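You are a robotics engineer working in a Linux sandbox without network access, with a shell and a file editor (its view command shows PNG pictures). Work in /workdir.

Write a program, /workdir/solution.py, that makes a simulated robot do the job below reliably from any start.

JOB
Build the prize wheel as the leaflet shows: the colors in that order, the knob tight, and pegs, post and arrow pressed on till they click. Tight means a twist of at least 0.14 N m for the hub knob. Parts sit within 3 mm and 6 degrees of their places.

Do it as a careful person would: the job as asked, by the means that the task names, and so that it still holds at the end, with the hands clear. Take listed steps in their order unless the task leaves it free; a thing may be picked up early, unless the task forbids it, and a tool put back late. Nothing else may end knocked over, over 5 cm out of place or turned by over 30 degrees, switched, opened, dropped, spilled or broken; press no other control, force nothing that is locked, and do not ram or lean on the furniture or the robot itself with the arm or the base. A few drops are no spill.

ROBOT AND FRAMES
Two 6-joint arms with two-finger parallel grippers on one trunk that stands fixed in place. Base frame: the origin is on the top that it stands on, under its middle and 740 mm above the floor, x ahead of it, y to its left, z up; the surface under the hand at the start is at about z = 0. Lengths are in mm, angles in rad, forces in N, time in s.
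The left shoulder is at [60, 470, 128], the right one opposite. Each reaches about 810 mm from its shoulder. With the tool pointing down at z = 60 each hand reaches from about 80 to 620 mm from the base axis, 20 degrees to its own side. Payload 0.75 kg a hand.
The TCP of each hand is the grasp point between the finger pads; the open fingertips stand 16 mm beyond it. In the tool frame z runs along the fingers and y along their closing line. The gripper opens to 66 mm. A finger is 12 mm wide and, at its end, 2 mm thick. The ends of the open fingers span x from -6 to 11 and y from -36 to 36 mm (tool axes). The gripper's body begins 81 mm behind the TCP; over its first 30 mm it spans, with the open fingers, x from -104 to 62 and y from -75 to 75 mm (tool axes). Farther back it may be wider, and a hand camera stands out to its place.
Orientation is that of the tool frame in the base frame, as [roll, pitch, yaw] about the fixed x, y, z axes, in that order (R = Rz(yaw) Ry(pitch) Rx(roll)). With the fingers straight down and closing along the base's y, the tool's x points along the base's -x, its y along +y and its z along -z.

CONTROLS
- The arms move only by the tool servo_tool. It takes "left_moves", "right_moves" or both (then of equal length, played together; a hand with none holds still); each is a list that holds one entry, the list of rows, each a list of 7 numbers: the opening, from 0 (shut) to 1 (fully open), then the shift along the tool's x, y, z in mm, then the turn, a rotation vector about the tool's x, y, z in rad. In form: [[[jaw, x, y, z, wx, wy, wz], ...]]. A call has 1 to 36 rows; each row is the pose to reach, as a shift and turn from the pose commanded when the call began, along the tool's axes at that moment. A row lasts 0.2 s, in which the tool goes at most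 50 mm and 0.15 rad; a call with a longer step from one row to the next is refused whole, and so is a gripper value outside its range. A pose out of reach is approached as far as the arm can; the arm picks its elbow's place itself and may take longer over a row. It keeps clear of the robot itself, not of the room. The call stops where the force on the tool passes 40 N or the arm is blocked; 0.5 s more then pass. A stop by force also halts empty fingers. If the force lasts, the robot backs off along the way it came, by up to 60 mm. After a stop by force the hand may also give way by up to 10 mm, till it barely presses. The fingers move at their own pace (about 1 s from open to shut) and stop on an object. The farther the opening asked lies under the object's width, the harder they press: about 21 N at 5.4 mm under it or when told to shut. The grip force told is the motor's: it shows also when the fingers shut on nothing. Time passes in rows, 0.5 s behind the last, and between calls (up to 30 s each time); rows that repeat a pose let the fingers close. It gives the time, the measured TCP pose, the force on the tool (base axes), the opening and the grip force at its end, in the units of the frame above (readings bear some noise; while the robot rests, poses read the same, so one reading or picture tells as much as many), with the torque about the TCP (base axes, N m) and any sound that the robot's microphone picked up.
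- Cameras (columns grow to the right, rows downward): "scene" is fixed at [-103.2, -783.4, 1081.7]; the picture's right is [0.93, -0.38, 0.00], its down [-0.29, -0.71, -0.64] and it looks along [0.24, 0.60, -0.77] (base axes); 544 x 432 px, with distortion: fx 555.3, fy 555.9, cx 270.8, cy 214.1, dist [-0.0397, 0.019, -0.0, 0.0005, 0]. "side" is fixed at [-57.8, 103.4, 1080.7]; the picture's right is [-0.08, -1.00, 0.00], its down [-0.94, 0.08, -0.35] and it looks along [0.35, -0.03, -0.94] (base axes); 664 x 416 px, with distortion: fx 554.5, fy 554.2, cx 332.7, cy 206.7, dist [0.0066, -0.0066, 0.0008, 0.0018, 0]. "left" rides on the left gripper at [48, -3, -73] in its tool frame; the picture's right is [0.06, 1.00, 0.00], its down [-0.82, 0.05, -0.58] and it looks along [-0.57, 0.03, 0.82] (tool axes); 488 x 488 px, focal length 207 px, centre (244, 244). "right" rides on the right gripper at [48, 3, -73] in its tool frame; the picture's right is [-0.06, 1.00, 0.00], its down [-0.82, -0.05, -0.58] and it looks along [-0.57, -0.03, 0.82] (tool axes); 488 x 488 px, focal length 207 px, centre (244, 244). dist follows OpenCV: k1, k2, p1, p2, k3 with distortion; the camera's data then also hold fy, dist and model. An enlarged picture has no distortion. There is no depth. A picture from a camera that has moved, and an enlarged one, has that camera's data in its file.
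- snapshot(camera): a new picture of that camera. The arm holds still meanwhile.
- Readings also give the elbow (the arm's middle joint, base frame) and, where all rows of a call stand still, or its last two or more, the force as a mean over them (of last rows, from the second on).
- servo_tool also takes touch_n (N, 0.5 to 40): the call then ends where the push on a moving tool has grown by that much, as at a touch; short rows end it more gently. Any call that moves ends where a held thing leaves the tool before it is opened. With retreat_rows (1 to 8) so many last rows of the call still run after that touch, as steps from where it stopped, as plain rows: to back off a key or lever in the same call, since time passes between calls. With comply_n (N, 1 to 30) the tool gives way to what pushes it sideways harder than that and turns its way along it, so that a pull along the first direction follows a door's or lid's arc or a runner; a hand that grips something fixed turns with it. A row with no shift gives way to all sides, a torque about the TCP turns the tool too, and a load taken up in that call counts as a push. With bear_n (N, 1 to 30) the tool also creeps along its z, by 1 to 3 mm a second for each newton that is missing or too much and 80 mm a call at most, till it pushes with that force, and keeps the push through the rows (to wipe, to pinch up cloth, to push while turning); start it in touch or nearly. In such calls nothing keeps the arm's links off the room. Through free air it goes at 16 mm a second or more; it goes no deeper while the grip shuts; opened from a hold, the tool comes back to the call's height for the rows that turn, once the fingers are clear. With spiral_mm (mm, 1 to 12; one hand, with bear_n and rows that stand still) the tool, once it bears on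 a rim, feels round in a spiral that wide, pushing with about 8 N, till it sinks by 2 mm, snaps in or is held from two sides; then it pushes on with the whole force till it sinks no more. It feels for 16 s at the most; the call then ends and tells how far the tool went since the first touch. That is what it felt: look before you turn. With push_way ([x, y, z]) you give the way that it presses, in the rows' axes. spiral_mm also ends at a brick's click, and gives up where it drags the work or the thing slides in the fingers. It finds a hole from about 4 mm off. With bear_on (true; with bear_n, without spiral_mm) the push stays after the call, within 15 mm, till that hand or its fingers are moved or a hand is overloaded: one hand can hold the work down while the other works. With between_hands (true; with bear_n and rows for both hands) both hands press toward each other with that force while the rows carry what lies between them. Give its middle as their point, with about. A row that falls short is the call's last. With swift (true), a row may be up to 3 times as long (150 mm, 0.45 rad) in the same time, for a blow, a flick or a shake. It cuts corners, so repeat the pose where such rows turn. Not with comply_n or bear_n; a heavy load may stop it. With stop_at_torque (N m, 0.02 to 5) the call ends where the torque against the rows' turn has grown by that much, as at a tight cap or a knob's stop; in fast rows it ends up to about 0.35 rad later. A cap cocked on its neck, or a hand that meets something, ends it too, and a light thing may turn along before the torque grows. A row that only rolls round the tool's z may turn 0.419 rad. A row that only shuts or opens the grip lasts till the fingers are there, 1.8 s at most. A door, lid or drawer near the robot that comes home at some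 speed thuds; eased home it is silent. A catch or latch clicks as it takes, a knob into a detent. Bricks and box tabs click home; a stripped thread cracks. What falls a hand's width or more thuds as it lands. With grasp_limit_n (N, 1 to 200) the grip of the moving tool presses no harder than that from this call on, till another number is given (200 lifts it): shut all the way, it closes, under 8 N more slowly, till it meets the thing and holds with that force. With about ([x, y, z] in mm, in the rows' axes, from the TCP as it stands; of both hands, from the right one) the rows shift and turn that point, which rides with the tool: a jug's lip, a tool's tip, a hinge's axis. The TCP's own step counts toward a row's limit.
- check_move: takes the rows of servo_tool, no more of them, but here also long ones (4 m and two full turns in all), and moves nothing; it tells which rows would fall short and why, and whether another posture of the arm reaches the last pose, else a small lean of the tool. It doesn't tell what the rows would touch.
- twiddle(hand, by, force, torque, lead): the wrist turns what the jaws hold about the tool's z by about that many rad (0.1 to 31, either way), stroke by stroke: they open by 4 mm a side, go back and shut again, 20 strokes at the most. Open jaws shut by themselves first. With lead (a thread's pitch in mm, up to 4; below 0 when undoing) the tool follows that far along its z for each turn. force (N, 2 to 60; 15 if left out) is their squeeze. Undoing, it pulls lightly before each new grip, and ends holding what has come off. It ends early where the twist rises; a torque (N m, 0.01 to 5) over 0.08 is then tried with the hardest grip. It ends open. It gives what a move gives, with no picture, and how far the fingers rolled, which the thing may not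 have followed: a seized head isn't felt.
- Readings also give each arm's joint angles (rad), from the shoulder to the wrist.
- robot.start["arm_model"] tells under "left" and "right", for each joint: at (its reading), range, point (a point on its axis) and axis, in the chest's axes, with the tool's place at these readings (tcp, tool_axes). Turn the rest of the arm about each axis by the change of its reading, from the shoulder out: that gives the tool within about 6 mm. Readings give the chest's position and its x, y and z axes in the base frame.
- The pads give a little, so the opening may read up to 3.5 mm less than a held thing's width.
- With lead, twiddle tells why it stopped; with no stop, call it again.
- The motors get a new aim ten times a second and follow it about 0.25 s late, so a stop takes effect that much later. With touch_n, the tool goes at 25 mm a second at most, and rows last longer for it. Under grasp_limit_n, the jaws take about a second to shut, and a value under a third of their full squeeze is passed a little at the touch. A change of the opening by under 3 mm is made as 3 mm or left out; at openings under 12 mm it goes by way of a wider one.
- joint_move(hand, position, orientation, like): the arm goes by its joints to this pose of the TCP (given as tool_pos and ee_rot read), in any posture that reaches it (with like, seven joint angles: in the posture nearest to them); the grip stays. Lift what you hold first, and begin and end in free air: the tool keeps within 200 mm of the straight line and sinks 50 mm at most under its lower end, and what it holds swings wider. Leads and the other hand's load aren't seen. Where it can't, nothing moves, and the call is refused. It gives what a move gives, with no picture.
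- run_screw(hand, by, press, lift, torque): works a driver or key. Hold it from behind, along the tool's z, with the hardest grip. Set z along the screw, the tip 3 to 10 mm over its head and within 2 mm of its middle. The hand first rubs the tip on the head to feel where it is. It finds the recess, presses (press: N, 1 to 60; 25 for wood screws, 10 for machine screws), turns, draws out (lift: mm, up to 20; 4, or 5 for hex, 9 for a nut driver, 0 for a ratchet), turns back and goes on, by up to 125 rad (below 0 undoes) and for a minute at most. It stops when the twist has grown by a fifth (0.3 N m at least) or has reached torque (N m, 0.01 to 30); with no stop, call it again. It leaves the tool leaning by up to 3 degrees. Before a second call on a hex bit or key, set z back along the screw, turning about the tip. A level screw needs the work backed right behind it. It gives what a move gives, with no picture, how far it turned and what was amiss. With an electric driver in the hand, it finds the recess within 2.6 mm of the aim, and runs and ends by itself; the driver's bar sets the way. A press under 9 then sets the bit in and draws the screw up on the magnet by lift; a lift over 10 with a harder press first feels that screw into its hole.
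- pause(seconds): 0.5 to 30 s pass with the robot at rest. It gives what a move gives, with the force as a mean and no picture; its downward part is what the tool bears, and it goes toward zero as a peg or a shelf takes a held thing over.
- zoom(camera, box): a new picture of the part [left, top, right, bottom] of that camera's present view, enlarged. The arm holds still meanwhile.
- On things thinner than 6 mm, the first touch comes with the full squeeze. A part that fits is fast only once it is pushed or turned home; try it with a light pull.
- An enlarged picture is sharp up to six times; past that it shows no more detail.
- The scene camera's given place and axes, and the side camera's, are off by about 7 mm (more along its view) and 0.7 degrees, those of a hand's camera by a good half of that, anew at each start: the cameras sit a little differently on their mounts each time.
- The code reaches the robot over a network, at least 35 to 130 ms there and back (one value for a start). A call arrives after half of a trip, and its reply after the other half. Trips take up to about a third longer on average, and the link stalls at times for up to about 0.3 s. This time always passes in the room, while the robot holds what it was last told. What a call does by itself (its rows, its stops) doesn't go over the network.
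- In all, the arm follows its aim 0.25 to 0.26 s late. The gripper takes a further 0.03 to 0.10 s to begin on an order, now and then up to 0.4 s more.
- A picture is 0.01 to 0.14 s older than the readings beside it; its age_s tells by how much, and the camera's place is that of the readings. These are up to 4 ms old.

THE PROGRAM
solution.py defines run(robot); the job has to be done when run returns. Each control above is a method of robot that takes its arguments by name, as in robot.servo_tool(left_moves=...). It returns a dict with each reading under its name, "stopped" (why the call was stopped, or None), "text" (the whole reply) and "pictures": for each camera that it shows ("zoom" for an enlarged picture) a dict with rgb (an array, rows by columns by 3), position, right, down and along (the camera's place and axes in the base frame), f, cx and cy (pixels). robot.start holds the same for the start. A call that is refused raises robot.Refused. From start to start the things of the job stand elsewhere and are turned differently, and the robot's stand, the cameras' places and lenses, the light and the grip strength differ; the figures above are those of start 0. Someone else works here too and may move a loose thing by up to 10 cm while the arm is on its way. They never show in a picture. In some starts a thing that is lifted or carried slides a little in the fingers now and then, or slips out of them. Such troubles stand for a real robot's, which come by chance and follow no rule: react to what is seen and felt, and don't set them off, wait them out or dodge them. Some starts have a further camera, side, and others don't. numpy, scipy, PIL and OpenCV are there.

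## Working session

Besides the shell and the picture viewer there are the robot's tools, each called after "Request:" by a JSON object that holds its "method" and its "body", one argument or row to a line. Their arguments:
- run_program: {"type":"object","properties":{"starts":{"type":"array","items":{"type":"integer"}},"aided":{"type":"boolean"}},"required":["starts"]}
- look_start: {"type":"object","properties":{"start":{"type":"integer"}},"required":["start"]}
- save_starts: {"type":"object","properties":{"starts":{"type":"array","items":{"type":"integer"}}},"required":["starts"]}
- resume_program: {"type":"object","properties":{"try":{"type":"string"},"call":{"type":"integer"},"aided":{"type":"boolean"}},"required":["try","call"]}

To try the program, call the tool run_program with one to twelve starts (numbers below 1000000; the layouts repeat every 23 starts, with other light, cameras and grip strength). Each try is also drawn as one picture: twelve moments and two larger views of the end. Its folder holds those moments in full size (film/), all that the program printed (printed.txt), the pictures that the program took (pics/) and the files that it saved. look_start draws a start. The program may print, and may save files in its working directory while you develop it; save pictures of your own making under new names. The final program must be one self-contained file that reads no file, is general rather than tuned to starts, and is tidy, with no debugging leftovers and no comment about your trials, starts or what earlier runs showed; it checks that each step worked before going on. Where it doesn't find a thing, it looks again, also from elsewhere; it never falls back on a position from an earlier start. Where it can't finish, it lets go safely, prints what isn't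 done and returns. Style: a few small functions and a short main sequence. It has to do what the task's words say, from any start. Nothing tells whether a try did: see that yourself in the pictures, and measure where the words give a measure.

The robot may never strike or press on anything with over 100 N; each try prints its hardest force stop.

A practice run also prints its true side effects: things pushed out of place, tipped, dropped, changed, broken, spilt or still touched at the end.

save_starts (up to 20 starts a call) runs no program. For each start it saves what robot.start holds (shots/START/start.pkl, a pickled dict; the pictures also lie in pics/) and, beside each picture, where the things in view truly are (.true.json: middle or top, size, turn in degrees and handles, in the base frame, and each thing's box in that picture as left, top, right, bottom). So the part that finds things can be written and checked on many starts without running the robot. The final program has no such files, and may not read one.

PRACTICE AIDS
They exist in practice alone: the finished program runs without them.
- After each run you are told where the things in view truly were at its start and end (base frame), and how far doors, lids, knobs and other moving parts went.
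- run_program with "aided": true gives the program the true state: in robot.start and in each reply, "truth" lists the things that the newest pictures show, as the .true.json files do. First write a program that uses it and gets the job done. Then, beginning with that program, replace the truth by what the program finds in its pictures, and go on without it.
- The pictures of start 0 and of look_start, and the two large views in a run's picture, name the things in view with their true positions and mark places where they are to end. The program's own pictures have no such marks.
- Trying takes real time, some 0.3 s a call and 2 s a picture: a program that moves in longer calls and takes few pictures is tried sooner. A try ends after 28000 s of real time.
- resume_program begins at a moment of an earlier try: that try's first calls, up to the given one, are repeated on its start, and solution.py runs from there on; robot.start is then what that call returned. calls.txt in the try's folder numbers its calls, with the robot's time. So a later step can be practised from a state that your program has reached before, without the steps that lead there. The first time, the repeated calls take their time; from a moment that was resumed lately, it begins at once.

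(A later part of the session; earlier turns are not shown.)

```bash
cd /workdir && cat src/d_model.py src/e_arm.py src/g_room.py
```

```text
# ---------------------------------------------------------------- where an arm truly is

class Model:
    """An arm's errors: joint offsets, sag of shoulder and elbow, the place of its foot and camera, its fingers' length."""

    SPREAD = np.repeat([0.035, 0.012, 4.0, 0.008, 4.0, 0.009], [6, 2, 3, 3, 3, 3])

    def __init__(self, name):
        self.name, self.errors, self.longer = name, np.zeros(len(self.SPREAD)), 0.0

    @property
    def mount(self):
        return pose(-Z * self.longer) @ nudge(CAMERA[self.name], self.errors[14:])

    @property
    def limits(self):
        """The lowest and highest joint readings that keep the joints off their stops."""
        return LIMITS + [0.05 - np.minimum(self.errors[:6], 0), -0.05 - np.maximum(self.errors[:6], 0)]

    def tool(self, q):
        q = q + self.errors[:6] + np.r_[0, self.errors[6:8] * (q[1:3] - (0.4, 1.0)), 0, 0, 0]
        return self.foot() @ forward(self.name, q) @ pose(Z * self.longer)

    def foot(self):
        return pose(shoulder(self.name) + self.errors[8:11], self.errors[11:14]) @ pose(-shoulder(self.name))

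    def joints(self, tool):
        """The joint readings at which the tool truly has this pose; None out of reach."""
        q = backward(self.name, inv(self.foot()) @ tool @ pose(-Z * self.longer))
        if q is not None:
            q = q - self.errors[:6]
            q[1:3] = (q[1:3] + self.errors[6:8] * (0.4, 1.0)) / (1 + self.errors[6:8])
        return q


class Sighting:
    """Where a thing that lies still was seen, in the frame of the camera that saw it."""

    def __init__(self, view, key, found):
        self.arm, self.q, self.key, self.seen = view.arm, view.q, key, inv(view.camera) @ found.pose
        axes = np.kron(np.eye(2), found.pose[:3, :3])
        spread = axes.T @ inv(found.info + np.diag([1e-3] * 3 + [10.0] * 3)) @ axes
        self.weight = np.linalg.cholesky(inv(spread + np.diag([0.25] * 3 + [0.0012] * 3) ** 2)).T

    def miss(self, model, where):
        off = inv(model.tool(self.q) @ model.mount @ self.seen) @ where
        return self.weight @ np.r_[off[:3, 3], cv2.Rodrigues(off[:3, :3])[0][:, 0]]


def adjust(models, sightings, places):
    """Fits the arms' errors and the flat places of the things to the sightings; returns the new places."""
    size, first = len(Model.SPREAD), len(models) * len(Model.SPREAD)
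    x = np.concatenate([model.errors / Model.SPREAD for model in models.values()] +
                       [[*place[:2, 3], yaw_of(place)] for place in places])
    prior = np.diag(np.where(np.arange(len(x)) < first, 1.0, 1e-9))

    def miss(sighting, values):
        models[sighting.arm].errors = values[:size] * Model.SPREAD
        return sighting.miss(models[sighting.arm], flat(*values[size:]))

    for scale in (30, 20, 12, 8, 5, 4, 3, 3):
        info, pull = prior.copy(), -prior @ x * (np.arange(len(x)) < first)
        for sighting in sightings:
            own = np.r_[size * list(models).index(sighting.arm) + np.arange(size), first + 3 * sighting.key + np.arange(3)]
            now = miss(sighting, x[own])
            slopes = np.array([miss(sighting, x[own] + step) - now for step in np.eye(size + 3) * 1e-4]) * 1e4
            weight = 1 / (1 + (norm(now) / scale) ** 2)
            info[np.ix_(own, own)] += weight * slopes @ slopes.T
            pull[own] -= weight * slopes @ now
        x += np.linalg.solve(info, pull)
    for model, errors in zip(models.values(), x[:first].reshape(-1, size)):
        model.errors = errors * Model.SPREAD
    dbg('sigma', np.sqrt(np.diag(inv(info)))[:first].reshape(2, -1)[:, 14:17] * 4)  #D
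    return [flat(*place) for place in x[first:].reshape(-1, 3)]


# ---------------------------------------------------------------- moving one arm

OPEN = 66.0
STIFFNESS = np.array([43, 265, 300, 70, 70, 10.4]) * 1000


def between(a, b, share):
    return nudge(a, gap(a, b) * share)


def eased(count):
    """Shares of a way, for so many rows, that start and end gently."""
    t = np.arange(1, count + 1) / count
    return (t + t * t * (3 - 2 * t)) / 2


def jacobian(name, q):
    return np.array([gap(forward(name, q), forward(name, q + step)) for step in np.eye(6) * 1e-4]).T * 1e4


def joint_line(name, start, end, pace):
    """Joint angles from one posture to another, by about so many mm a row."""
    length = max(norm(gap(forward(name, start), forward(name, end))[:3]), abs(end - start).max() * 350)
    return [start + (end - start) * share for share in eased(int(length / pace) + 2)]


def lag(name, q):
    """How far each joint sags beyond its command, and how far friction keeps it behind."""
    tool, heading = forward(name, q), pose(turn=Z * q[0])
    elbow = apply(pose(turn=Y * q[1]), UPPER)[0]
    load = (0.75 * elbow + heading[:3, 0] @ (1.25 * (tool[:3, 3] - shoulder(name)) + (72 - 1.25 * HAND) * tool[:3, 2])) / 100
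    wrist = np.cross(Z, tool[:3, 2]) @ (heading @ pose(turn=Y * (q[1] + q[2] - np.pi / 2)) @ pose(turn=X * q[3]))[:3, :2]
    return np.r_[0, 2.1 + 2.9 * load, 6, 6.2 * wrist, 0] / 1000, np.array([2.7, 9.4 + 1.4 * load, 7, 3, 3, 4]) / 1000


class Arm:
    """An arm, led by its joint angles so that their sag and friction can be made up for."""

    def __init__(self, robot, name):
        self.robot, self.name, self.model = robot, name, Model(name)
        self.jaw, self.clicked = OPEN, False
        self.held = self.hold = self.grasp = self.carried = None
        self.note(robot.start)
        self.aim = forward(name, self.q)
        self.relax()

    def call(self, control, **arguments):
        try:
            return getattr(self.robot, control)(**arguments)
        except self.robot.Refused as refusal:
            raise Trouble(f"{control} was refused for the {self.name} arm: {refusal}") from None

    def note(self, reply):
        turn = Rotation.from_euler("xyz", reply[self.name + "_ee_rot"]).as_rotvec()
        self.q = backward(self.name, pose(reply[self.name + "_tool_pos"], turn))
        self.width, self.reply = reply[self.name + "_gripper_width"], reply
        self.clicked |= any(sound in str(reply.get("heard")) for sound in ("snap", "click"))
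        return reply

    @property
    def tool(self):
        return self.model.tool(self.q)

    @property
    def load(self):
        """Points on the held thing, in the tool frame."""
        return np.concatenate([apply(self.carried, prism.points) for prism in self.held.shape]) if self.held else np.zeros((0, 3))

    def command(self, push=0.0):
        """The pose to command so that the joints come to their goal and the tool pushes down with so many N."""
        sag, band = lag(self.name, self.goal)
        give = -push * jacobian(self.name, self.goal)[2] / STIFFNESS if push else 0
        return forward(self.name, self.goal - sag + self.lean * band + self.trim + give)

    def relax(self):
        """Commands the pose that just holds the arm where it is."""
        self.goal, self.lean, self.trim = self.q, np.zeros(6), np.zeros(6)
        aim, like = self.command(), [float(angle) for angle in self.reply[self.name + "_joint angles"]]
        angles = Rotation.from_matrix(aim[:3, :3]).as_euler("xyz")
        try:
            self.note(self.call("joint_move", hand=self.name, position=aim[:3, 3].tolist(), orientation=angles.tolist(), like=like))
            self.aim = aim
        except Trouble as trouble:
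            print(trouble)

    def moves(self, steps):
        return {self.name + "_moves": [[[self.jaw / OPEN, *step[:3, 3].tolist(), *turn_of(step).tolist()] for step in steps]]}

    def is_allowed(self, tool, opening):
        """Whether the robot lets the hand come to a pose, opened so far; near the arm's own foot it may not."""
        inward = (shoulder(self.name) - tool[:3, 3]) * (1, 1, 0)
        if norm(inward) > 260:
            return True
        if abs(opening - self.jaw) > 6:
            self.grip(opening)
        q = self.model.joints(pose(inward / norm(inward) * 5 - Z * 5) @ tool)
        steps = [inv(self.aim) @ forward(self.name, q) for q in np.linspace(self.goal, q, 17)[1:]]
        return "16" not in self.call("check_move", **self.moves(steps))["text"].partition("fall short")[2].partition("(")[0]

    def follow(self, aims):
        """Plays commanded poses as rows."""
        rows, start = [], self.aim
        for aim in aims:
            step = gap(self.aim, aim)
            rolls = norm(step[:3]) < 1e-6 and norm(np.cross(step[3:], aim[:3, 2])) < 1e-6
            count = int(max(norm(step[:3]) / 48, norm(step[3:]) / (0.41 if rolls else 0.14))) + 1
            rows += [between(self.aim, aim, (k + 1) / count) for k in range(count)]
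            self.aim = aim
        while rows:
            steps = list(itertools.takewhile(lambda step: norm(turn_of(step)) < 2.2, inv(start) @ rows[:36]))
            start, rows = rows[len(steps) - 1], rows[len(steps):]
            reply = self.note(self.call("servo_tool", **self.moves(steps)))
            if reply["stopped"] or "out of reach" in reply["text"]:
                self.aim = forward(self.name, self.q)
                self.relax()
                raise Trouble(f"the {self.name} arm {reply['stopped'] or 'fell short'}")

    def play(self, path, rest=1, push=0.0):
        """Follows a path of joint angles, after taking up the joints' slack."""
        if any(q is None for q in path):
            raise Trouble(f"a way leads out of the {self.name} arm's reach")
        ahead = path[min(2, len(path) - 1)] - self.goal
        self.lean = np.where(abs(ahead) > 0.003, 0.7 * np.sign(ahead), self.lean)
        aims = [self.command(push)]
        for q in np.clip(path, *self.model.limits):
            self.trim *= np.exp(-abs(q - self.goal).max() / 0.3)
            self.goal, self.lean = q, np.clip(self.lean + (q - self.goal) / 0.002, -1, 1)
            aims.append(self.command(push))
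        self.follow(aims + aims[-1:] * rest)

    def glide(self, tool, pace=5.0, push=0.0):
        """Moves the tool along a straight line, by so many mm a row."""
        start = self.model.tool(self.goal)
        step = gap(start, tool)
        count = int(max(norm(step[:3]), 150 * norm(step[3:])) / pace) + 2
        self.play([self.model.joints(between(start, tool, share)) for share in eased(count)], push=push)

    def steps_to(self, tool, point):
        """The steps of shoulder and wrist that bring a point on the tool to where this pose has it, and how each moves it."""
        slopes = jacobian(self.name, self.q)[:, [1, 3, 4]]
        slopes = slopes[:3] + np.cross(slopes[3:].T, self.tool[:3, :3] @ point).T
        steps = np.linalg.solve(slopes.T @ slopes + np.eye(3) * 200, slopes.T @ (apply(tool, point) - apply(self.tool, point)))
        return steps, (slopes * steps).T

    def hover(self, tool, point, tolerance):
        """Stops a few mm over a pose and trims the wrist, so that a dip leads a point on the tool to its place there."""
        self.glide(raised(tool, 3.5), 4)
        self.lean[:] = 0
        band, last, sunk = lag(self.name, self.q)[1][3:5] * 0.6, np.zeros(2), False
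        for _ in range(24):
            steps, moves = self.steps_to(tool, point)
            depth = -moves[0, 2]
            if depth < 0.5 or (depth > 7 and not sunk):
                self.dip(min(depth - 3.5, 8))
                self.lean[:], sunk = 0, depth > 7 or sunk
            elif norm(moves[1] + moves[2]) < tolerance:
                break
            else:
                step = np.clip(steps[1:], -0.02, 0.02) * (norm(moves[1:]) > 0.2)
                way = np.where(step, np.sign(step), last)
                self.trim[3:5] += step * 0.8 + (way - last) * band
                last = way
                self.follow([self.command()] * 2)
        self.trim[3:5] -= last * band
        if depth > 12 or norm(moves[1] + moves[2]) > 3:
            raise Trouble(f"the {self.name} hand does not get to its place")
        dbg('hover', _, depth, moves[1] + moves[2])  #D

    def sink(self, tool, point):
        """Dips from a hover to its pose."""
        for least in (0, 1, 2):
            depth = (apply(self.tool, point) - apply(tool, point))[2]
            if depth > least or depth < -2:
                self.dip(min(depth, 7) if depth > 0 else depth + 0.7)
        dbg('sink', apply(self.tool, point) - apply(tool, point))  #D

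    def dip_step(self, depth):
        return np.eye(6)[1] * depth / -jacobian(self.name, self.goal)[2, 1]

    def dip(self, depth):
        """Lowers the tool a little by the shoulder alone, which keeps the other joints still."""
        step = self.dip_step(depth)
        self.play([self.goal + step * share for share in np.linspace(0, 1, int(abs(depth) / 1.5) + 2)[1:]], 2)

    def bear(self, push):
        """Pushes straight down with so many N, from the height that the tool has got to."""
        self.goal = self.goal + self.dip_step(self.model.tool(self.goal)[2, 3] - self.tool[2, 3])
        self.follow([self.command(push - 1.5)] + [self.command(push)] * 3)

    def feel(self):
        """Lets the robot feel round in a spiral, bearing down, till the held thing sinks in."""
        self.note(self.call("servo_tool", **self.moves([np.eye(4)] * 2), bear_n=3, spiral_mm=3, push_way=(-self.aim[2, :3]).tolist()))
        self.aim = forward(self.name, self.q)
        self.relax()
        self.lean[1] = 1

    def roll(self, angle, pace=0.4, push=0.0):
        """Turns the last joint to an angle, by so many rad a row."""
        aims, start = [self.command(push)], self.goal
        for value in np.linspace(start[5], angle, int(abs(angle - start[5]) / pace) + 2)[1:]:
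            self.goal = np.r_[start[:5], value]
            aims.append(self.command(push))
        self.follow(aims + aims[-1:] * 2)

    def grip(self, opening):
        self.jaw = float(np.clip(opening, 0, OPEN))
        self.follow([self.aim] * 3)

    def look(self, centre=None, size=0):
        """A picture; with a size, an enlarged one that spans so many mm around a centre."""
        if not size:
            return View(self.call("snapshot", camera=self.name)["pictures"][self.name], self)
        local = apply(inv(self.tool @ self.model.mount), centre)
        half = float(np.clip(size / 2 / local[2] * 207, 41, 240))
        middle = np.clip(local[:2] / local[2] * 207 + 244, half, 488 - half)
        corners = np.r_[middle - half, middle + half].round().astype(int).tolist()
        return View(self.call("zoom", camera=self.name, box=corners)["pictures"]["zoom"], self)


# ---------------------------------------------------------------- keeping the arms clear

def surface(low, high, step=14):
    """Points on the faces of a box."""
    axes = [np.linspace(a, b, int((b - a) / step) + 2) for a, b in zip(low, high)]
    grid = np.stack(np.meshgrid(*axes), -1).reshape(-1, 3)
    return grid[(np.isclose(grid, low) | np.isclose(grid, high)).any(1)]


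def finger_skin():
    sections, points = np.array(FINGER)[::-1], []
    for z in 16 - np.linspace(0, 97 ** 0.7, 24) ** (1 / 0.7):
        x0, x1, y0, y1 = (np.interp(z, sections[:, 0], column) for column in sections.T[1:])
        points += [(x, y, z) for x in np.linspace(x0, x1, 9) for y in (y0, y1)]
    return np.array(points)


def leaflet_steps(width):
    return [Prism(box(10, width, (x, 0)), -3, 0) for x in range(5, 301, 10)]


SKIN = finger_skin()
BODY = np.concatenate([surface((-25, -76, -111), (25, 76, -81)), surface((-104, -40, -111), (0, 40, -81)),
                       surface((-135, -40, -165), (0, 40, -111)), surface((25, -22, -100), (68, 22, -60)),
                       surface((-32, -36, -230), (32, 36, -111))])
EASY = np.array([[-2.6, -1.5, 0.36, -2.0, 0.3, -2.9], [2.6, 1.17, 2.95, 2.0, 2.12, 2.9]])
SAFE_HEIGHT, BENT = 110.0, 0.75


def finger_points(opening):
    half = SKIN + Y * opening / 2
    return np.r_[half, half * (1, -1, 1)]


def strain(arm, q):
    """A cost for joint angles near their limits, or so stretched that friction reads as a large force; infinite beyond."""
    low, high = np.clip(EASY, *arm.model.limits)
    spare = -1 if q is None else np.minimum(q - low, (high - q) * (1, 3, 1, 1, 1.5, 1))
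    if np.min(spare) < 0:
        return np.inf
    return 3 * np.clip(0.45 - spare, 0, None).sum() + 6 * max(0.85 - q[2], 0) + 0.3 * abs(q[3]) + 0.1 * abs(q[5])


def within_reach(arm, tool, bend):
    """The joint angles for a pose that is drawn toward the shoulder till the elbow bends so far, and tilted as needed."""
    wrist = apply(inv(arm.model.foot()) @ tool, -Z * (HAND + arm.model.longer)) - shoulder(arm.name)
    span = (norm(UPPER) + FORE) * np.cos((bend + arm.model.errors[2] - np.arctan2(UPPER[0], UPPER[2])) / 2)
    pull = max(1 - np.sqrt(max(span ** 2 - wrist[2] ** 2, 0)) / norm(wrist[:2]), 0)
    q = arm.model.joints(pose(-wrist * (pull, pull, 0)) @ tool)
    return None if q is None else np.minimum(q, [np.inf] * 4 + [min(EASY[1, 4], arm.model.limits[1, 4]), np.inf])


def column(arm, tool, step=12):
    """The joint angles on the way up from a pose, straight at first, till the hand and its load are at a safe height."""
    lowest = apply(tool, np.r_[finger_points(OPEN), BODY, arm.load])[:, 2].min()
    height, clear = max(SAFE_HEIGHT - lowest, 1), arm.model.joints(raised(tool, 15))
    bend = np.clip(0 if clear is None else clear[2], EASY[0, 2] + 0.02, BENT)
    return [within_reach(arm, raised(tool, height * share), bend) for share in eased(int(height / step) + 2)]


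class Room:
    """The heights of all that stands on the table, grown sideways by several margins."""

    CORNER, SIZE = np.array([-350, -850]), (1250, 1700)

    def __init__(self, solids):
        pieces = [apply(where, prism.points) for shape, where in solids for prism in shape if prism.hides]
        self.heights = np.zeros(self.SIZE, np.int16)
        for points in sorted(pieces, key=lambda points: points[:, 2].max()):
            hull = cv2.convexHull((points[:, :2] - self.CORNER)[:, ::-1].round().astype(np.int32))
            cv2.fillConvexPoly(self.heights, hull, int(round(points[:, 2].max())))
        self.grown = {margin: cv2.dilate(self.heights, np.ones((2 * margin + 1,) * 2)) for margin in (0, 3, 7, 18)}

    def cells(self, points):
        return tuple(np.clip((points[:, :2] - self.CORNER).round().astype(int), 0, np.array(self.SIZE) - 1).T)

    def spare(self, points, margin):
        return (points[:, 2] - self.grown[margin][self.cells(points)]).min()

    def cost(self, arm, q, opening, passing=False):
        """What speaks against a posture; infinite where the arm would touch something."""
        if strain(arm, q) == np.inf and not (passing and q is not None):
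            return np.inf
        tool = arm.model.tool(q)
        elbow = apply(pose(shoulder(arm.name), Z * q[0]) @ pose(turn=Y * q[1]), UPPER)
        body = np.r_[apply(tool, BODY), np.linspace(apply(tool, -Z * HAND), elbow, 12) - Z * 35]
        fingers = apply(tool, np.r_[finger_points(opening), arm.load] if passing else finger_points(opening))
        if self.spare(fingers, 0) < 0.5 or self.spare(body, 7) < 4:
            return np.inf
        cost = 1.0 * (self.spare(body, 18) < 12)
        if passing:
            return cost + 2.0 * (self.spare(fingers, 18) < 12)
        return cost + strain(arm, q) + 2.0 * (self.spare(fingers, 3) < 0.5) + 0.5 * (self.spare(fingers, 7) < 0.5)

    def approach_cost(self, arm, tool, opening, rise):
        """The cost of a pose that is approached from above, in a straight line over the last so many mm."""
        q = arm.model.joints(tool)
        cost = self.cost(arm, q, opening)
        if cost < np.inf:
            cost += max(strain(arm, arm.model.joints(raised(tool, rise))) - strain(arm, q), 0)
        if cost < np.inf and strain(arm, arm.model.joints(raised(tool, SAFE_HEIGHT))) > 2.5:
            cost += 0.2 * max(self.cost(arm, q, opening) for q in column(arm, tool, step=30))
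        return cost

    def route(self, arm, start, end):
        """The best path of joint angles between two postures at a safe height; None where none is free."""
        def drawn_in(q):
            tool = arm.model.tool(q)
            wrist = (apply(tool, -Z * HAND) - shoulder(arm.name)) * (1, 1, 0)
            return arm.model.joints(pose(wrist * (290 / norm(wrist) - 1) + Z * 30) @ tool)

        first, last, middle = drawn_in(start), drawn_in(end), (start + end) / 2 - np.eye(6)[1] * 0.15
        best, outward = (np.inf, None), np.eye(6)[0] * 0.3 * SIDE[arm.name]
        for vias in ([], [middle], [first], [last], [first, last], [start + outward, end + outward]):
            stops = [start, *(via for via in vias if via is not None), end]
            path = [q for a, b in zip(stops, stops[1:]) for q in joint_line(arm.name, a, b, 30)]
            cost = sum(self.cost(arm, q, arm.width, True) for q in path[1:-1]) + 0.5 * len(vias)
            best = min(best, (cost, path), key=cheapest)
            if cost < 1.5:
                break
        return best[1]

    def free_spots(self, radius):
        """Places on the table with so much free room around them."""
        room = cv2.distanceTransform((self.heights == 0).astype(np.uint8), cv2.DIST_L2, 3)
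        spots = np.array([(x, y) for x in range(60, 480, 15) for y in range(-420, 421, 15)])
        spare = room[self.cells(spots)] - radius
        return spots[spare > 0], spare[spare > 0]
```

```bash
cd /workdir && cat src/h_plan.py src/i_bench.py
```

```text
# ---------------------------------------------------------------- choosing an arm and a grip

TURNS = np.arange(24) * np.pi / 12
TILTS = (0, 0.25, -0.25, 0.5, -0.5, 0.75, -0.75)
TIPS = np.array([3.5, 0, 16])
# how far above its seat a part first meets what it goes on, and how far the fingers open beyond it to let go
ENTRY = {"bearing": 55, "disc": 43, "knob": 12, "wedge": 4.5, "peg": 10.3, "post": 14.7, "arrow": 9.2}
RELEASE = dict.fromkeys(ENTRY, 9) | {"wedge": 5, "peg": 5}
# how far the fingers open beyond a part to take it, and how far they may slide down one that is pressed home
LEEWAY, OVERSHOOT = 7.0, 4.0
SNAP_FITS = "peg", "post", "arrow"
# the cost of setting a part down on its way
DETOUR = 3.5


class Grip:
    """The tool's pose on a part, from where the lowest fingertip goes. A grip that is not final only serves to move the part."""

    def __init__(self, spot, yaw, width, tilt, roll=0.0, cost=0.0, final=True):
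        rise = 4.8 * abs(np.sin(tilt)) + (width + LEEWAY) / 2 * abs(np.sin(roll))
        self.tool = spot @ pose(Z * rise, Z * yaw) @ DOWN @ pose(turn=X * roll) @ pose(turn=Y * tilt) @ pose(-TIPS)
        self.width, self.cost, self.final = width, cost + 6 * abs(roll), final

    def opening(self, leeway=LEEWAY):
        return min(self.width + leeway, OPEN)

    def is_like(self, other):
        return self.width == other.width and norm(self.tool[:3, 2] - other.tool[:3, 2]) < 0.15


def upright_grips(spot, sides, tilts=TILTS, rolls=(0,), final=True):
    return [Grip(pose(spot), yaw, width, tilt, roll, 3 * abs(tilt), final and not roll)
            for yaw, width in sides for tilt in tilts for roll in rolls]


def slanted_grips(spot, width, rolls=(0,), cost=0.0):
    """Grips on a thing that lies on its side. Taken aslant from its top end, it can be stood up; best with the camera above."""
    return [Grip(spot, yaw, width, tilt * side, roll, cost + (3 * abs(tilt - 0.7) + 0.5 * (side < 0) if tilt > 0.5 else abs(tilt)),
                 tilt > 0.5 and abs(roll) < 0.25)
            for yaw, side in ((0, 1), (np.pi, -1)) for tilt in (0.7, 0.61, 0.52, 0.3, 0, -0.3, -0.6) for roll in rolls]


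ROUND = {width: [(yaw, width) for yaw in TURNS] for width in (13, 30, 32, 33)}
ACROSS = [(np.pi / 2, 51), (-np.pi / 2, 51)]
GRIPS = {"bearing": upright_grips(Z * 2, ROUND[32]),
         "disc": upright_grips(Z * 12, ROUND[30]),
         "knob": [Grip(flat(0, 0, yaw, 3) @ pose(-X * TIPS[0]), yaw=0, width=33, tilt=0) for yaw in TURNS[1::2]] +
                 upright_grips(Z * 3, ROUND[33][::2], TILTS[1:], final=False),
         "wedge": upright_grips(Z * 6.5, ACROSS, np.arange(-3, 4) * 0.2) +
                  [grip for y in (-9, 0, 9) for grip in upright_grips((0, y, 1.5), ACROSS, TILTS, (-0.15, 0, 0.15), False)],
         "peg": slanted_grips(inv(LYING) @ pose((1.5, 0, 1.2)), 13, (0, 0.17, -0.17, 0.34, -0.34)),
         "post": upright_grips(Z * 28, [(k * np.pi / 2, (13.8, 19.3)[k % 2]) for k in range(4)]) +
                 [grip for (rest, *_), width in zip(RESTS["post"][1:], (19.3, 13.8))
                  for grip in slanted_grips(inv(rest) @ pose((2, 0, 2)), width, cost=3)],
         "arrow": upright_grips(Z * 2.5, [(0, 15.7), (np.pi, 15.7)], TILTS, (0, 0.2, -0.2))}


def points_down(tool):
    return tool[2, 2] < -0.4


def hold_cost(room, arm, where, grip, leeway, rise):
    tool = where @ grip.tool
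    return room.approach_cost(arm, tool, grip.opening(leeway), rise) if points_down(tool) else np.inf


def options(room, holds, places, leeway, rise, sunk=0.0):
    """For each arm and grip that can hold a thing at one of the places: the least cost, and that place."""
    found, known = {}, {}
    for (arm, grip), where in itertools.product(holds, places):
        key = arm.name, grip.width, (np.round(where @ grip.tool, 2) + 0.0).tobytes()
        if key not in known:
            known[key] = hold_cost(room, arm, where, grip, leeway, rise)
            if sunk and known[key] < np.inf:
                known[key] += 3 * (room.spare(apply(where @ grip.tool, finger_points(grip.opening(leeway))), 0) < sunk)
        if known[key] < found.get((arm, grip), (np.inf,))[0]:
            found[arm, grip] = known[key], where
    return found


def stopover(room, thing, firsts, seconds):
    """The best way to set a thing down on the table with one of the first holds, for one of the second: cost, arm, grip, place."""
    spots, spare = room.free_spots(extent(thing.kind)[1] / 2 + 8)
    best, rests = (np.inf, None, None, None), [usual_rest(thing.kind)]
    if thing.rest is not None and thing.rest[2, 2] < rests[0][2, 2]:
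        rests.append(thing.rest)
    for rest, *arms in itertools.product(rests, *(dict.fromkeys(arm for arm, _ in costs) for costs in (firsts, seconds))):
        holds = [sorted(((cost, arm, grip) for (owner, grip), cost in costs.items() if owner is arm and points_down(rest @ grip.tool)),
                        key=cheapest)[:8] for arm, costs in zip(arms, (firsts, seconds))]
        far = np.max([abs(norm(spots - shoulder(arm.name)[:2]) - 380) for arm in arms], 0)
        chosen = []
        for spot in spots[np.argsort(np.clip(far, 80, None) - 2 * np.clip(spare, 0, 25))] if all(holds) else ():
            if all(norm(spot - other) > 35 for other in chosen) and len(chosen) < (5 if best[0] < np.inf else 25):
                chosen.append(spot)
                for yaw in TURNS[::2]:
                    where = flat(*spot, yaw) @ rest @ pose(-extent(thing.kind)[0] * (1, 1, 0))
                    down, up = (min(((cost + hold_cost(room, arm, where, grip, LEEWAY, 25), arm, grip) for cost, arm, grip in some),
                                    key=cheapest) for some in holds)
                    best = min(best, (down[0] + up[0], *down[1:], where), key=cheapest)
    return best


def pick_options(room, arms, thing):
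    spins = TURNS[::2] if thing.kind == "peg" and thing.pose[2, 2] > 0.9 else [0]
    return options(room, itertools.product(arms, GRIPS[thing.kind]), [thing.pose @ flat(0, 0, spin) for spin in spins], LEEWAY, 25)


def plan(room, arms, thing, picks, seats, later):
    """Which of the arms and grips that can pick a thing to use, where to bring it, and whether that is one of its seats.

    With no seats it is only to be moved, to where it can be taken in the room as that will be later."""
    holds = [(arm, grip) for arm in arms for grip in GRIPS[thing.kind]
             if grip.final and ((arm, grip) in picks or grip.cost < 1 or thing.kind == "post")]
    places = dict.fromkeys(holds, (0, None))
    if seats:
        places = options(room, holds, seats, RELEASE[thing.kind], ENTRY[thing.kind] + 12, OVERSHOOT * (thing.kind in SNAP_FITS))
    own = {(arm, grip): grip.cost + 2 * sum(arm is other and grip.is_like(failed) for other, failed in thing.shunned)
           for arm, grip in {*picks, *places}}
    firsts, seconds = ({key: cost + own[key] for key, (cost, _) in found.items()} for found in (picks, places))
    if not seconds:
        raise Trouble(f"no hand can mount the {thing}")
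    cost, *best = min(((picks[key][0] + seconds[key], *key, places[key][1], True) for key in seconds if seats and key in picks),
                      key=cheapest, default=(np.inf,))
    if cost > min(firsts.values()) + min(seconds.values()) + DETOUR:
        relay = stopover(later, thing, firsts, seconds)
        cost, *best = min((cost, *best), (relay[0] + DETOUR, *relay[1:], False), key=cheapest)
    if cost == np.inf:
        raise Trouble(f"no way to bring the {thing} to its seat")
    dbg('plan', thing, best[0].name, GRIPS[thing.kind].index(best[1]), round(cost, 1), '' if best[3] else ('RELAY', best[2][:2, 3]))  #D
    return best


# ---------------------------------------------------------------- the two arms and what they know of the table

class Bench:
    def __init__(self, robot):
        self.arms = [Arm(robot, name) for name in SIDE]
        self.things, self.views, self.colours = [], [], None
        self.leaflet = leaflet_steps(700), flat(500, 0) @ LEANING

    def all(self, kind):
        return [thing for thing in self.things if thing.kind == kind]

    def solids(self, *without):
        without += tuple(arm.held for arm in self.arms)
        return FIXTURES + [thing.solid for thing in self.things if thing not in without]

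    def nearest(self, point):
        """The arms, the nearer to a point first."""
        return sorted(self.arms, key=lambda arm: norm(point - shoulder(arm.name)))

    def room(self, *without):
        return Room(self.solids(*without) + [self.leaflet])

    def room_with_wheel(self, *without):
        """The room as it is once the wheel is built."""
        return Room(self.solids(*without) + [self.leaflet, (WHEEL, self.all("base")[0].pose)])

    def way(self, arm, tool):
        """The path that brings a hand up, and over to the safe height above a pose; None where there is none."""
        up, end = column(arm, arm.model.tool(arm.goal)), column(arm, tool)[-1]
        over = None if up[-1] is None or end is None else self.room().route(arm, up[-1], end)
        return over and up + over

    def move(self, arm, tool):
        path = self.way(arm, tool)
        if not path:
            raise Trouble(f"no free way for the {arm.name} arm")
        arm.play(path)

    def park(self, arm):
        rest = flat(290, 430 * SIDE[arm.name], 0, 240) @ DOWN
        if norm(gap(arm.tool, rest)[:3]) > 40:
            self.move(arm, rest)

    def travel(self, arm, tool):
        for other in self.arms:
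            if other is not arm:
                self.park(other)
        self.move(arm, tool)

    def view(self, arm, target, distance=330, yaw=0.0, tilt=0.0, roll=0.0, size=0):
        """A picture of a point from above, or from as near to that as the arm can get; None where it can't."""
        target, room, best = np.array(target, float), self.room(), (np.inf, None)
        heading = np.arctan2(*(target - shoulder(arm.name))[1::-1])
        for extra, lean in itertools.product((0, 30, 60), np.arange(-0.8, 0.7, 0.2)):
            tool = pose(turn=Z * (heading + yaw)) @ DOWN @ pose(turn=Y * (tilt + lean)) @ pose(turn=X * roll)
            tool[:3, 3] = target - tool[:3, :3] @ (CAMERA[arm.name][:3, 3] + (distance + extra) * np.array([-0.13, 0, 0.99]))
            if apply(tool, np.r_[BODY, [TIPS]])[:, 2].min() > SAFE_HEIGHT:
                cost = room.cost(arm, arm.model.joints(tool), OPEN) + 2.5 * abs(lean) + extra / 40
                best = min(best, (cost, tool), key=cheapest)
        if best[1] is not None and self.way(arm, best[1]):
            arm.jaw = OPEN
            self.travel(arm, best[1])
            return arm.look(target, size)


# ---------------------------------------------------------------- getting to know the table

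SURVEY = [(330, 420), (540, 400), (520, 130), (310, 150), (340, 20), (90, 60), (110, 280)]
SECOND_SURVEY = [(230, 520), (430, 520), (600, 270), (420, 270), (480, 20), (200, 20), (210, 240), (20, 200), (30, 330)]
ANGLES = [(0, 0, 0.35), (1.2, 0, 0), (2.3, 0.3, -0.3), (0.3, -0.4, -0.35), (-1.2, 0, 0), (-2.3, 0.3, 0.3)]
PARTS = {"base": 1, "disc": 1, "wedge": 6, "arrow": 1, "knob": 1, "bearing": 1, "peg": 6, "post": 1}
ROUGH = (10, 10, 10, 0.05, 0.05, 0.05)


def survey(bench, spots, distance=330, yaw=0.0):
    views = [bench.view(arm, (x, y * SIDE[arm.name], 0), distance, yaw * SIDE[arm.name]) for arm in bench.arms for x, y in spots]
    return [view for view in views if view]


def rough_fit(view):
    """The base as one view shows it, fitted from many guesses since the camera's pose is only roughly known."""
    guesses = [guess for guess in likely_places([view], "base", [], TABLE, 3, 5.0) if looks_right([view], Thing("base", guess))]
    best = max((settle([view], "base", guess, [], ROUGH, 20) for guess in guesses), key=Fit.merit, default=None)
    for _ in range(3 if best and best.count > 40 else 0):
        shifts = [np.r_[(best.pose[:3, 3] - view.eye) * 0.06, 0, 0, 0], *np.eye(6)[3:] * 0.07]
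        guesses = [nudge(best.pose, shift * sign) for shift in shifts for sign in (1, -1)] + [best.pose @ flat(0, 0, np.pi)]
        best = max([best] + [fit([view], SHAPES["base"], guess, ROUGH, 12) for guess in guesses], key=Fit.merit)
    return best


def rough_base(views):
    """The views that agree on the base before the arms are calibrated, each with its fit."""
    for view in views:
        view.base = view.base or rough_fit(view)
    found = [(view, view.base) for view in views if view.base and view.base.count > 60 and view.base.share > 0.72]

    def agreeing(result):
        return [(view, other) for view, other in found if (abs(gap(result.pose, other.pose)) < (60, 60, 50, 0.2, 0.2, 0.3)).all()]
    return max((agreeing(result) for _, result in found), key=lambda group: sum(result.count for _, result in group), default=[])


def refine(bench, sightings, things):
    """Adjusts the arms' models, the views and the things' places to sightings; returns the share of them that agree."""
    models = {arm.name: arm.model for arm in bench.arms}
    places = adjust(models, sightings, [thing.pose for thing in things])
    for thing, where in zip(things, places):
        thing.pose = where
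    for view in bench.views:
        view.place(models[view.arm])
    dbg('refine', ' '.join('%s%d:%.0f' % (s.arm[0], s.key, norm(s.miss(models[s.arm], places[s.key]))) for s in sightings))  #D
    return np.mean([norm(s.miss(models[s.arm], places[s.key])) < 6 for s in sightings])


def calibrate(bench):
    """Learns where the hands and their cameras truly are, from many views of the large parts; tells if that worked."""
    found = rough_base(bench.views)
    if not found:
        return False
    base = Thing("base", max(found, key=lambda pair: pair[1].count)[1].pose, usual_rest("base"))
    bench.views += filter(None, [bench.view(arm, base.pose[:3, 3] * (1, 1, 0), 240, *angles) for arm in bench.arms for angles in ANGLES])
    found = rough_base(bench.views)
    if min(sum(view.arm == name for view, _ in found) for name in SIDE) < 3:
        return False
    refine(bench, [Sighting(view, 0, result) for view, result in found], [base])
    things = [base]
    for slack, reach, more in ((6, 9, ()), (3, 5, ("disc", "wedge")), (1.5, 2, ())):
        for kind in more:
            things += search(bench.views, kind, FIXTURES + [thing.solid for thing in things], PARTS[kind], least=0.5)
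        sightings = []
        for view, (key, thing) in itertools.product(bench.views, enumerate(things)):
            if norm(thing.middle - view.eye) < 480:
                result = fit_part([view], thing.kind, thing.pose, slack * np.array([1, 1, 1, 0.0033, 0.0033, 0.005]), reach)
                if result.count > (15 if thing.kind == "wedge" else 60) and result.share > 0.65:
                    sightings.append(Sighting(view, key, result))
        agreed = refine(bench, sightings, things) if sightings else 0
    bench.things = [base]
    return agreed > 0.75


def touch_table(bench, arm, tool):
    """Touches down lightly from a pose; returns the height at which the fingertips seem to be then."""
    arm.jaw = 20
    bench.travel(arm, tool)
    come_down(arm, tool)
    for depth in (6, 5, 4):
        arm.dip(depth)
        if apply(arm.model.tool(arm.goal), TIPS)[2] < apply(arm.tool, TIPS)[2] - 4:
            break
    height = apply(arm.tool, finger_points(arm.width))[:, 2].min()
    dbg('touch', arm.name, tool[:2, 3], height, depth, arm.reply[arm.name + '_force'])  #D
    arm.dip(-10)
    return height


def touch_off(bench, arm):
    """Learns the length of a hand's fingers at a free spot of the table; where something else is met, at another."""
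    room, tried = bench.room(), []
    spots, _ = room.free_spots(40)
    for spot in spots[np.argsort(norm(spots - (330, 130 * SIDE[arm.name])))]:
        tool = flat(*spot, np.arctan2(*(spot - shoulder(arm.name)[:2])[::-1]), 8) @ DOWN @ pose(-TIPS)
        if len(tried) < 3 and all(norm(spot - other) > 130 for other in tried) and room.approach_cost(arm, tool, 20, 20) < 3:
            tried.append(spot)
            longer = arm.model.longer + touch_table(bench, arm, tool)
            if -3 < longer < 4.5:
                arm.model.longer = longer
                return


def find_parts(bench, all_ways=False):
    """Adds the parts that the views show and that are not known yet; returns what is still missing."""
    if not bench.colours:
        leaflet, bench.colours = find_leaflet(bench.views)
        if leaflet:
            bench.leaflet = leaflet_steps(424), leaflet.pose
    board = SHAPES["leaflet"], bench.leaflet[1]
    for kind, count in PARTS.items():
        for way in range(len(RESTS[kind]) if all_ways else 1):
            if len(bench.all(kind)) < count:
                for thing in search(bench.views, kind, bench.solids() + [board], count + 4, way=way):
                    sure = thing.share > 0.86 and len(near(bench.views, thing.middle)) > 1
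                    if len(bench.all(kind)) < count and (sure or verify(bench, thing)):
                        bench.things.append(thing)
    name_colours(bench.all("wedge"))
    return [kind for kind, count in PARTS.items() if len(bench.all(kind)) < count] + ["leaflet"] * (not bench.colours)


def get_to_know(bench):
    for yaw in (0, 0.6, -0.6):
        bench.things, bench.views = [], survey(bench, SURVEY, 330, yaw)
        if calibrate(bench):
            break
    else:
        raise Trouble("the base was not found")
    missing = find_parts(bench)
    for yaw in (0.8, -0.8):
        if missing:
            dbg('missing', missing)  #D
            bench.views += survey(bench, SECOND_SURVEY, 260, yaw)
            missing = find_parts(bench, yaw < 0)
    for arm in bench.arms[::-1]:
        touch_off(bench, arm)
    dbg(' '.join('%s(%d,%d)%.2f' % (t, *t.middle[:2], t.share) for t in bench.things), missing)  #D
    return missing
```

```bash
cd /workdir && cat src/j_hands.py
```

```text
# ---------------------------------------------------------------- looking closely

DISC_HEIGHT = 30.6


def hiders(bench, thing, *without):
    """The solids that may hide a thing from a camera."""
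    return [solid for solid in bench.solids(thing, *without)[len(FIXTURES):] if norm(solid[1][:2, 3] - thing.middle[:2]) < 220]


def look_past(arm, centre, size):
    """A picture in which the held thing is masked."""
    view = arm.look(centre, size)
    for prism in arm.held.shape:
        view.cover(view.free, apply(arm.tool @ arm.carried, prism.points), 4)
    return view


def first_good(results, enough=0.8):
    """The first of some fits that is clearly right, or else the best."""
    best = None
    for result in results:
        best = max(best or result, result, key=Fit.merit)
        if best.share > enough or best.total < 10:
            break
    return best


def around(where, distance):
    return [where] + [pose((*shift, 0)) @ where for shift in ring(distance, 6)]


def examine(bench, view, thing):
    """Corrects the place of a loose thing by a close view; tells whether it is there."""
    slack = (4, 4, *((2.5, 0.1, 0.1) if thing.rest is None else (0.4, 0.003, 0.003)), 0.001 if thing.kind == "bearing" else 0.2)
    result = first_good(settle([view], thing.kind, guess, hiders(bench, thing), slack, 5) for guess in around(thing.levelled, 6))
    dbg('examine', thing, result.count, round(result.share, 2), gap(thing.pose, result.pose))  #D
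    there = result.share > (0.8 if thing.kind == "peg" and thing.rest is None else 0.68) and result.count > 20
    if there:
        thing.pose = result.pose
    return there


def verify(bench, thing):
    """Looks at a loose thing from close above; tells whether it is there."""
    views = (bench.view(arm, thing.middle, 215, size=extent(thing.kind)[1] + 40) for arm in bench.nearest(thing.middle))
    view = next(filter(None, views), None)
    there = view is not None and examine(bench, view, thing) and looks_right([view], thing)
    return there and all(other is thing or norm(thing.middle - other.middle) > 8 for other in bench.things)


def check_hold(arm):
    """Measures how the held thing sits between the fingers; tells whether it was seen there."""
    thing, tips, expected = arm.held, arm.tool @ pose(TIPS), arm.tool @ arm.grasp
    view = arm.look(apply(expected, extent(thing.kind)[0]), extent(thing.kind)[1] + 18)
    slack, worth = ((0.7, 1.5, 0.7, 0.04, 0.03, 0.05), 20) if thing.kind in SNAP_FITS else ((0.7, 1, 0.7, 0.015, 0.015, 0.05), 2)
    prior = belief(expected, slack, tips)

    def attempt(x=0, z=0, turn=0, reach=4.0):
        guess = tips @ pose((x, 0, z), Y * turn) @ inv(tips) @ expected
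        return fit_part([view], thing.kind, guess, (2.5, 0.8, 2.5, 0.01, 0.12, 0.04), reach, pivot=tips)

    result = first_good((attempt(reach=reach) for reach in (2.2, 4)), 0.87)
    if result.share < 0.87 or result.tempered(expected, prior, worth) is None:
        drop = -tips[2, [0, 2]] * extent(thing.kind)[0][2]
        slides = itertools.product([(0, 0), *ring(6, 4), 0.4 * drop, 0.7 * drop], (0, 0.2, -0.2, 0.45, -0.45, 0.8, -0.8))
        result = max([result] + [attempt(*shift, turn) for shift, turn in slides], key=Fit.merit)
    steady = result.tempered(expected, prior, worth)
    carried = inv(arm.tool) @ (result.pose if steady is None else steady)
    dbg('hold', thing, result.count, round(result.share, 2), gap(arm.grasp, carried), arm.width, 'SLID' * (steady is None))  #D
    if result.share < 0.65:
        return False
    arm.carried = carried
    if steady is None:
        slide = pose(-TIPS) @ carried @ inv(arm.grasp) @ pose(TIPS)
        arm.grasp = pose(TIPS + slide[:3, 3] * (1, 0, 1), turn_of(slide) * Y) @ pose(-TIPS) @ arm.grasp
    return steady is not None or result.share > 0.85


def locate(bench, views, thing, slack):
    """Corrects the place of the base or the mounted disc; tells whether the views show it there."""
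    base = bench.all("base")[0]
    base.pose = base.levelled
    if thing.parent:
        thing.place = flat(*AXLE, yaw_of(thing.place), DISC_HEIGHT)
    riders = [rider for rider in bench.things if rider.parent is thing]
    slacks, solids = (slack, slack, 0.7, 0.005, 0.005, 0.01 * slack), [(rider.shape, rider.place) for rider in riders]
    result = first_good(fit_part(views, thing.kind, guess, slacks, 2 + 1.5 * slack, hiders(bench, thing, *riders), riders=solids)
                        for guess in around(thing.pose, 4 * slack))
    dbg('locate', thing, result.count, round(result.share, 2), gap(thing.pose, result.pose))  #D
    there = result.share > 0.55 and result.count > 20
    if there:
        base.pose = pose(gap(thing.pose, result.pose)[:3]) @ base.pose
        thing.pose = result.pose
    return there


def is_askew(kind, off, sharp):
    """Whether a part is too far off its seat; one view tells its height and tilt less sharply than several."""
    off, limits = np.r_[off[:2], max(off[2], 0), off[3:]], [2.6, 2.6, 2.5, 0.11, 0.11, np.inf]
    if kind == "wedge":
        off, limits = off - (0.5, 0, 0, 0, 0.025, 0), [2.2, 1.9, 2.4, 0.06, 0.07, 0.04]
    return (abs(off) > np.maximum(limits, 0 if sharp else (0, 0, 4.5, 0.11, 0.11, 0))).any()


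def check_seat(bench, views, thing):
    """Counts a part as mounted if the views show it on the seat that it was brought to, and as loose if not."""
    (parent, seat), before = thing.seat, thing.pose
    thing.parent, thing.place = parent, raised(seat, thing.thread)
    result = first_good(fit_part(views, thing.kind, guess, (2, 2, 1.5, 0.05, 0.05, 0.05), 4, hiders(bench, thing))
                        for guess in around(thing.pose, 5) + [raised(thing.pose, 5)])
    off = gap(np.eye(4), inv(thing.pose) @ result.pose)
    there = result.share > (0.4 if thing.kind == "knob" else 0.55 if len(views) > 2 else 0.7) and looks_right(views, thing)
    dbg('seat', thing, result.count, round(result.share, 2), off, there)  #D
    if there and thing.kind == "knob" and norm(off[:2]) < 3:
        thing.thread = max(thing.thread + off[2] * (abs(off[2]) > 1.5), 0)
    elif not there or is_askew(thing.kind, off, len(views) > 2):
        thing.parent, thing.place, thing.rest = None, result.pose if there else before, None if there else thing.rest
    elif thing.kind == "disc":
        thing.pose = result.pose
    return thing.parent is not None


# ---------------------------------------------------------------- looking for what is not where it was

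LEVELS = PLATE_TOP, DISC_HEIGHT + 9, DISC_HEIGHT + 21


def candidates(bench, views, thing, spot):
    """What may be a thing around a spot, lying in any of its ways on the table or on the wheel."""
    riders, wheel = [rider for rider in bench.things if rider.parent is thing], bench.all("base")[0].middle[:2]
    solids = bench.solids(thing, *riders) + [(SHAPES["leaflet"], bench.leaflet[1])]
    places = [(spot, 240, 0)] + [(wheel, 160, level) for level in LEVELS if norm(spot - wheel) < 130 and thing.kind != "base"]
    for (centre, radius, level), way in itertools.product(places, range(len(RESTS[thing.kind]))):
        for found in search(views, thing.kind, solids, 3, np.clip([centre - radius, centre + radius], *TABLE), 0.7, way, level):
            if thing.kind != "wedge" or same_hue(found.hue, thing.hue):
                yield found


def find_again(bench, thing):
    """Looks for a thing first nearby, then on the wheel and all over the table, and makes sure of it from close by."""
    last, wheel = (np.clip(other.middle[:2], *TABLE) for other in (thing, bench.all("base")[0]))
    looks = [(bench.nearest(np.r_[spot, 0])[0], spot, yaw, 340) for spot in (last, wheel) for yaw in (0, 1.4, -1.4)]
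    looks += [(arm, np.array([x, y * SIDE[arm.name]]), 0, 0) for spots in (SURVEY, SECOND_SURVEY) for arm in bench.arms for x, y in spots]
    before, views, tried = (thing.pose, thing.rest), [], []
    for arm, spot, yaw, size in looks:
        views += filter(None, [bench.view(arm, (*spot, 0), 300, yaw, size=size * (thing.kind not in ("base", "disc")))])
        for found in sorted(candidates(bench, views[-3:], thing, spot), key=lambda found: -found.share):
            mark = np.r_[found.middle, 10 * found.pose[2, 2]]
            if sum(norm(mark - other) < 6 for other in tried) < 1 + (found.share > 0.85):
                tried.append(mark)
                thing.pose, thing.rest = found.pose, found.rest
                dbg('found again?', thing, last, found.middle, found.share)  #D
                if verify(bench, thing):
                    return
                thing.pose, thing.rest = before
    raise Trouble(f"the {thing} is lost")


def match_colours(views, disc, wedges):
    """Counts the disc's turn in whole pockets by the colours of the wedges on it."""
    def miss(place):
        disc.place = place
        return sum(min(hue_gap(hue, wedge.hue) + 40 * (saturation < 0.3), 40) for wedge in wedges for hue, saturation, _ in [tint(views, wedge)])

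    disc.place = min([disc.place @ flat(0, 0, k * SIXTH) for k in range(6)], key=miss)


def look_over(bench, parts):
    """Finds the wheel anew with an empty hand, and checks the seats of these parts."""
    base, disc = bench.all("base")[0], bench.all("disc")[0]
    hub = apply(base.pose, (*AXLE, 0))
    arm = bench.nearest(hub)[0]
    views = list(filter(None, [bench.view(arm, hub + Z * 30, 240, *angles, size=300) for angles in ANGLES]))
    seen = disc.parent and locate(bench, views, disc, 3)
    if not locate(bench, views, base, 3) and not seen:
        return find_again(bench, base)
    if seen:
        locate(bench, views, disc, 1)
        match_colours(views, disc, [wedge for wedge in bench.all("wedge") if wedge.parent])
    for part in parts:
        if part.seat:
            check_seat(bench, views, part)


# ---------------------------------------------------------------- taking and placing

def come_down(arm, tool):
    arm.play(column(arm, tool, 10)[::-1] + [arm.model.joints(tool)])


def go_up(arm):
    arm.play(column(arm, arm.model.tool(arm.goal), 8))


def moved(before, after):
    step = gap(before, after)
    return norm(step[:3]) > 5 or norm(step[3:]) > 0.2


def approach(bench, thing, seats):
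    """Brings an open hand close over a thing, following it if it has moved; returns the plan for it."""
    for _ in range(6):
        room = bench.room(thing)
        picks = {(arm, grip): pick for (arm, grip), pick in pick_options(room, bench.arms, thing).items()
                 if arm.is_allowed(pick[1] @ grip.tool, grip.opening())}
        if not picks:
            (drag if verify(bench, thing) else find_again)(bench, thing)
            continue
        arm, grip, target, final = plan(room, bench.arms, thing, picks, seats, room if seats else bench.room_with_wheel())
        thing.pose = picks[arm, grip][1]
        planned, size, arm.jaw = thing.pose, extent(thing.kind)[1] + 20, OPEN
        bench.travel(arm, planned @ grip.tool)
        there = examine(bench, arm.look(thing.middle, size), thing)
        if there and not moved(planned, thing.pose):
            arm.grip(grip.opening())
            tool = thing.pose @ grip.tool
            top = max(apply(thing.pose, prism.points)[:, 2].max() for prism in thing.shape)
            come_down(arm, raised(tool, top + 10 - apply(tool, TIPS)[2]))
            there = examine(bench, arm.look(thing.middle, size), thing)
            if there and not moved(planned, thing.pose):
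                return arm, grip, target, final
        if not there:
            find_again(bench, thing)
            thing.shunned += [(arm, grip)] * (not moved(planned, thing.pose))
    raise Trouble(f"no hand gets at the {thing}")


def take(arm, thing, grip):
    """Picks a thing up from close over it."""
    arm.hover(thing.pose @ grip.tool, TIPS, 0.8)
    arm.sink(thing.pose @ grip.tool, TIPS)
    arm.grip(0)
    dbg('grip', arm.width, arm.reply[arm.name + '_grip_force'])  #D
    if abs(arm.width - grip.width + 1) > 4:
        raise Trouble(f"the fingers missed the {thing}")
    carried = inv(arm.tool) @ thing.pose
    arm.carried = arm.grasp = pose(-Y * (carried @ grip.tool)[1, 3]) @ carried
    arm.held, arm.hold, arm.clicked, thing.seat = thing, grip, False, None
    go_up(arm)
    if not check_hold(arm):
        raise Trouble(f"the {thing} sits badly in the hand")


def let_go(arm, leeway):
    """Opens the fingers and lifts the hand."""
    if arm.held:
        arm.held.pose, arm.held = arm.tool @ arm.carried, None
    arm.grip(max(arm.jaw, arm.width + 2 + leeway))
    go_up(arm)


def lower_and_let_go(bench, arm, tool):
    """Comes down with the tool turned as in a pose till the held thing stands, and lets it go."""
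    tool = raised(tool, -bench.room().spare(apply(tool, np.r_[finger_points(arm.width), arm.load]), 0))
    come_down(arm, raised(tool, 8))
    arm.glide(raised(tool, -1.5), 2.5)
    let_go(arm, 10)


def set_down(bench, arm, where):
    """Sets the held thing on the table, allowing for how it sits in the hand if the arm can."""
    thing, tool = arm.held, where @ arm.hold.tool
    bench.travel(arm, tool)
    if check_hold(arm) and bench.room().cost(arm, arm.model.joints(raised(where @ inv(arm.carried), 6)), arm.width) < np.inf:
        tool = where @ inv(arm.carried)
    lower_and_let_go(bench, arm, tool)
    thing.pose, thing.rest, thing.seat, thing.in_the_way = where, rest_of(thing.kind, where), None, False


def put_aside(bench, arm):
    """Sets the held thing down on a free spot."""
    where = stopover(bench.room(), arm.held, {(arm, arm.hold): 0}, {(arm, arm.hold): 0})[3]
    if where is None:
        raise Trouble(f"there is no room for the {arm.held}")
    set_down(bench, arm, where)


def way_out(room, thing):
    """The shift along which a thing can slide to a roomy spot nearby."""
    spots, spare = room.free_spots(extent(thing.kind)[1] / 2)
    outline = np.concatenate([apply(thing.pose, prism.points) for prism in thing.shape]) * (1, 1, 0) + Z
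    ways = np.insert(spots - thing.middle[:2], 2, 0, 1)
    for way in ways[np.argsort(norm(ways) - 2 * np.clip(spare, 0, 25))][:200]:
        if norm(way) > 30 and all(room.spare(outline + way * share, 0) > 0 for share in np.linspace(15 / norm(way), 1, 12)):
            return way
    raise Trouble(f"there is no room for the {thing}")


def drag(bench, thing):
    """Presses the shut fingertips on a thing that they can't take, and draws it into the open."""
    room = bench.room(thing)
    way, top = way_out(room, thing), (*thing.middle[:2], -2 - Room([thing.solid]).spare(thing.middle[None] * (1, 1, 0), 7))
    holds = itertools.product(bench.arms, upright_grips(top, [(yaw, 0) for yaw in TURNS[::2]]))
    costs = [(grip.cost + sum(hold_cost(room, arm, where, grip, 0, 25) for where in (np.eye(4), pose(way))), arm, grip.tool)
             for arm, grip in holds]
    for cost, arm, tool in sorted(costs, key=cheapest):
        if cost < np.inf and arm.is_allowed(tool, 0):
            dbg('drag', thing, arm.name, cost, way, tool[:3, 2])  #D
            arm.jaw = 0
            bench.travel(arm, tool)
            come_down(arm, raised(tool, 8))
            arm.glide(tool, 2.5)
            arm.glide(pose(way) @ tool, 4, push=6)
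            go_up(arm)
            thing.pose = pose(way) @ thing.pose
            return
    raise Trouble(f"no hand can reach the {thing}")


def free_hands(bench):
    """Lifts the hands after a trouble, and puts aside what they still hold."""
    for arm in bench.arms:
        thing = arm.held
        arm.relax()
        if thing and arm.width > min(grip.width for grip in GRIPS[thing.kind]) - 5:
            go_up(arm)
            put_aside(bench, arm)
        else:
            let_go(arm, 4)
            if thing and bench.room(thing).spare(thing.pose[None, :3, 3], 7) > 12:
                thing.rest = usual_rest(thing.kind)
                thing.pose = thing.levelled
            elif thing:
                thing.rest = None
```

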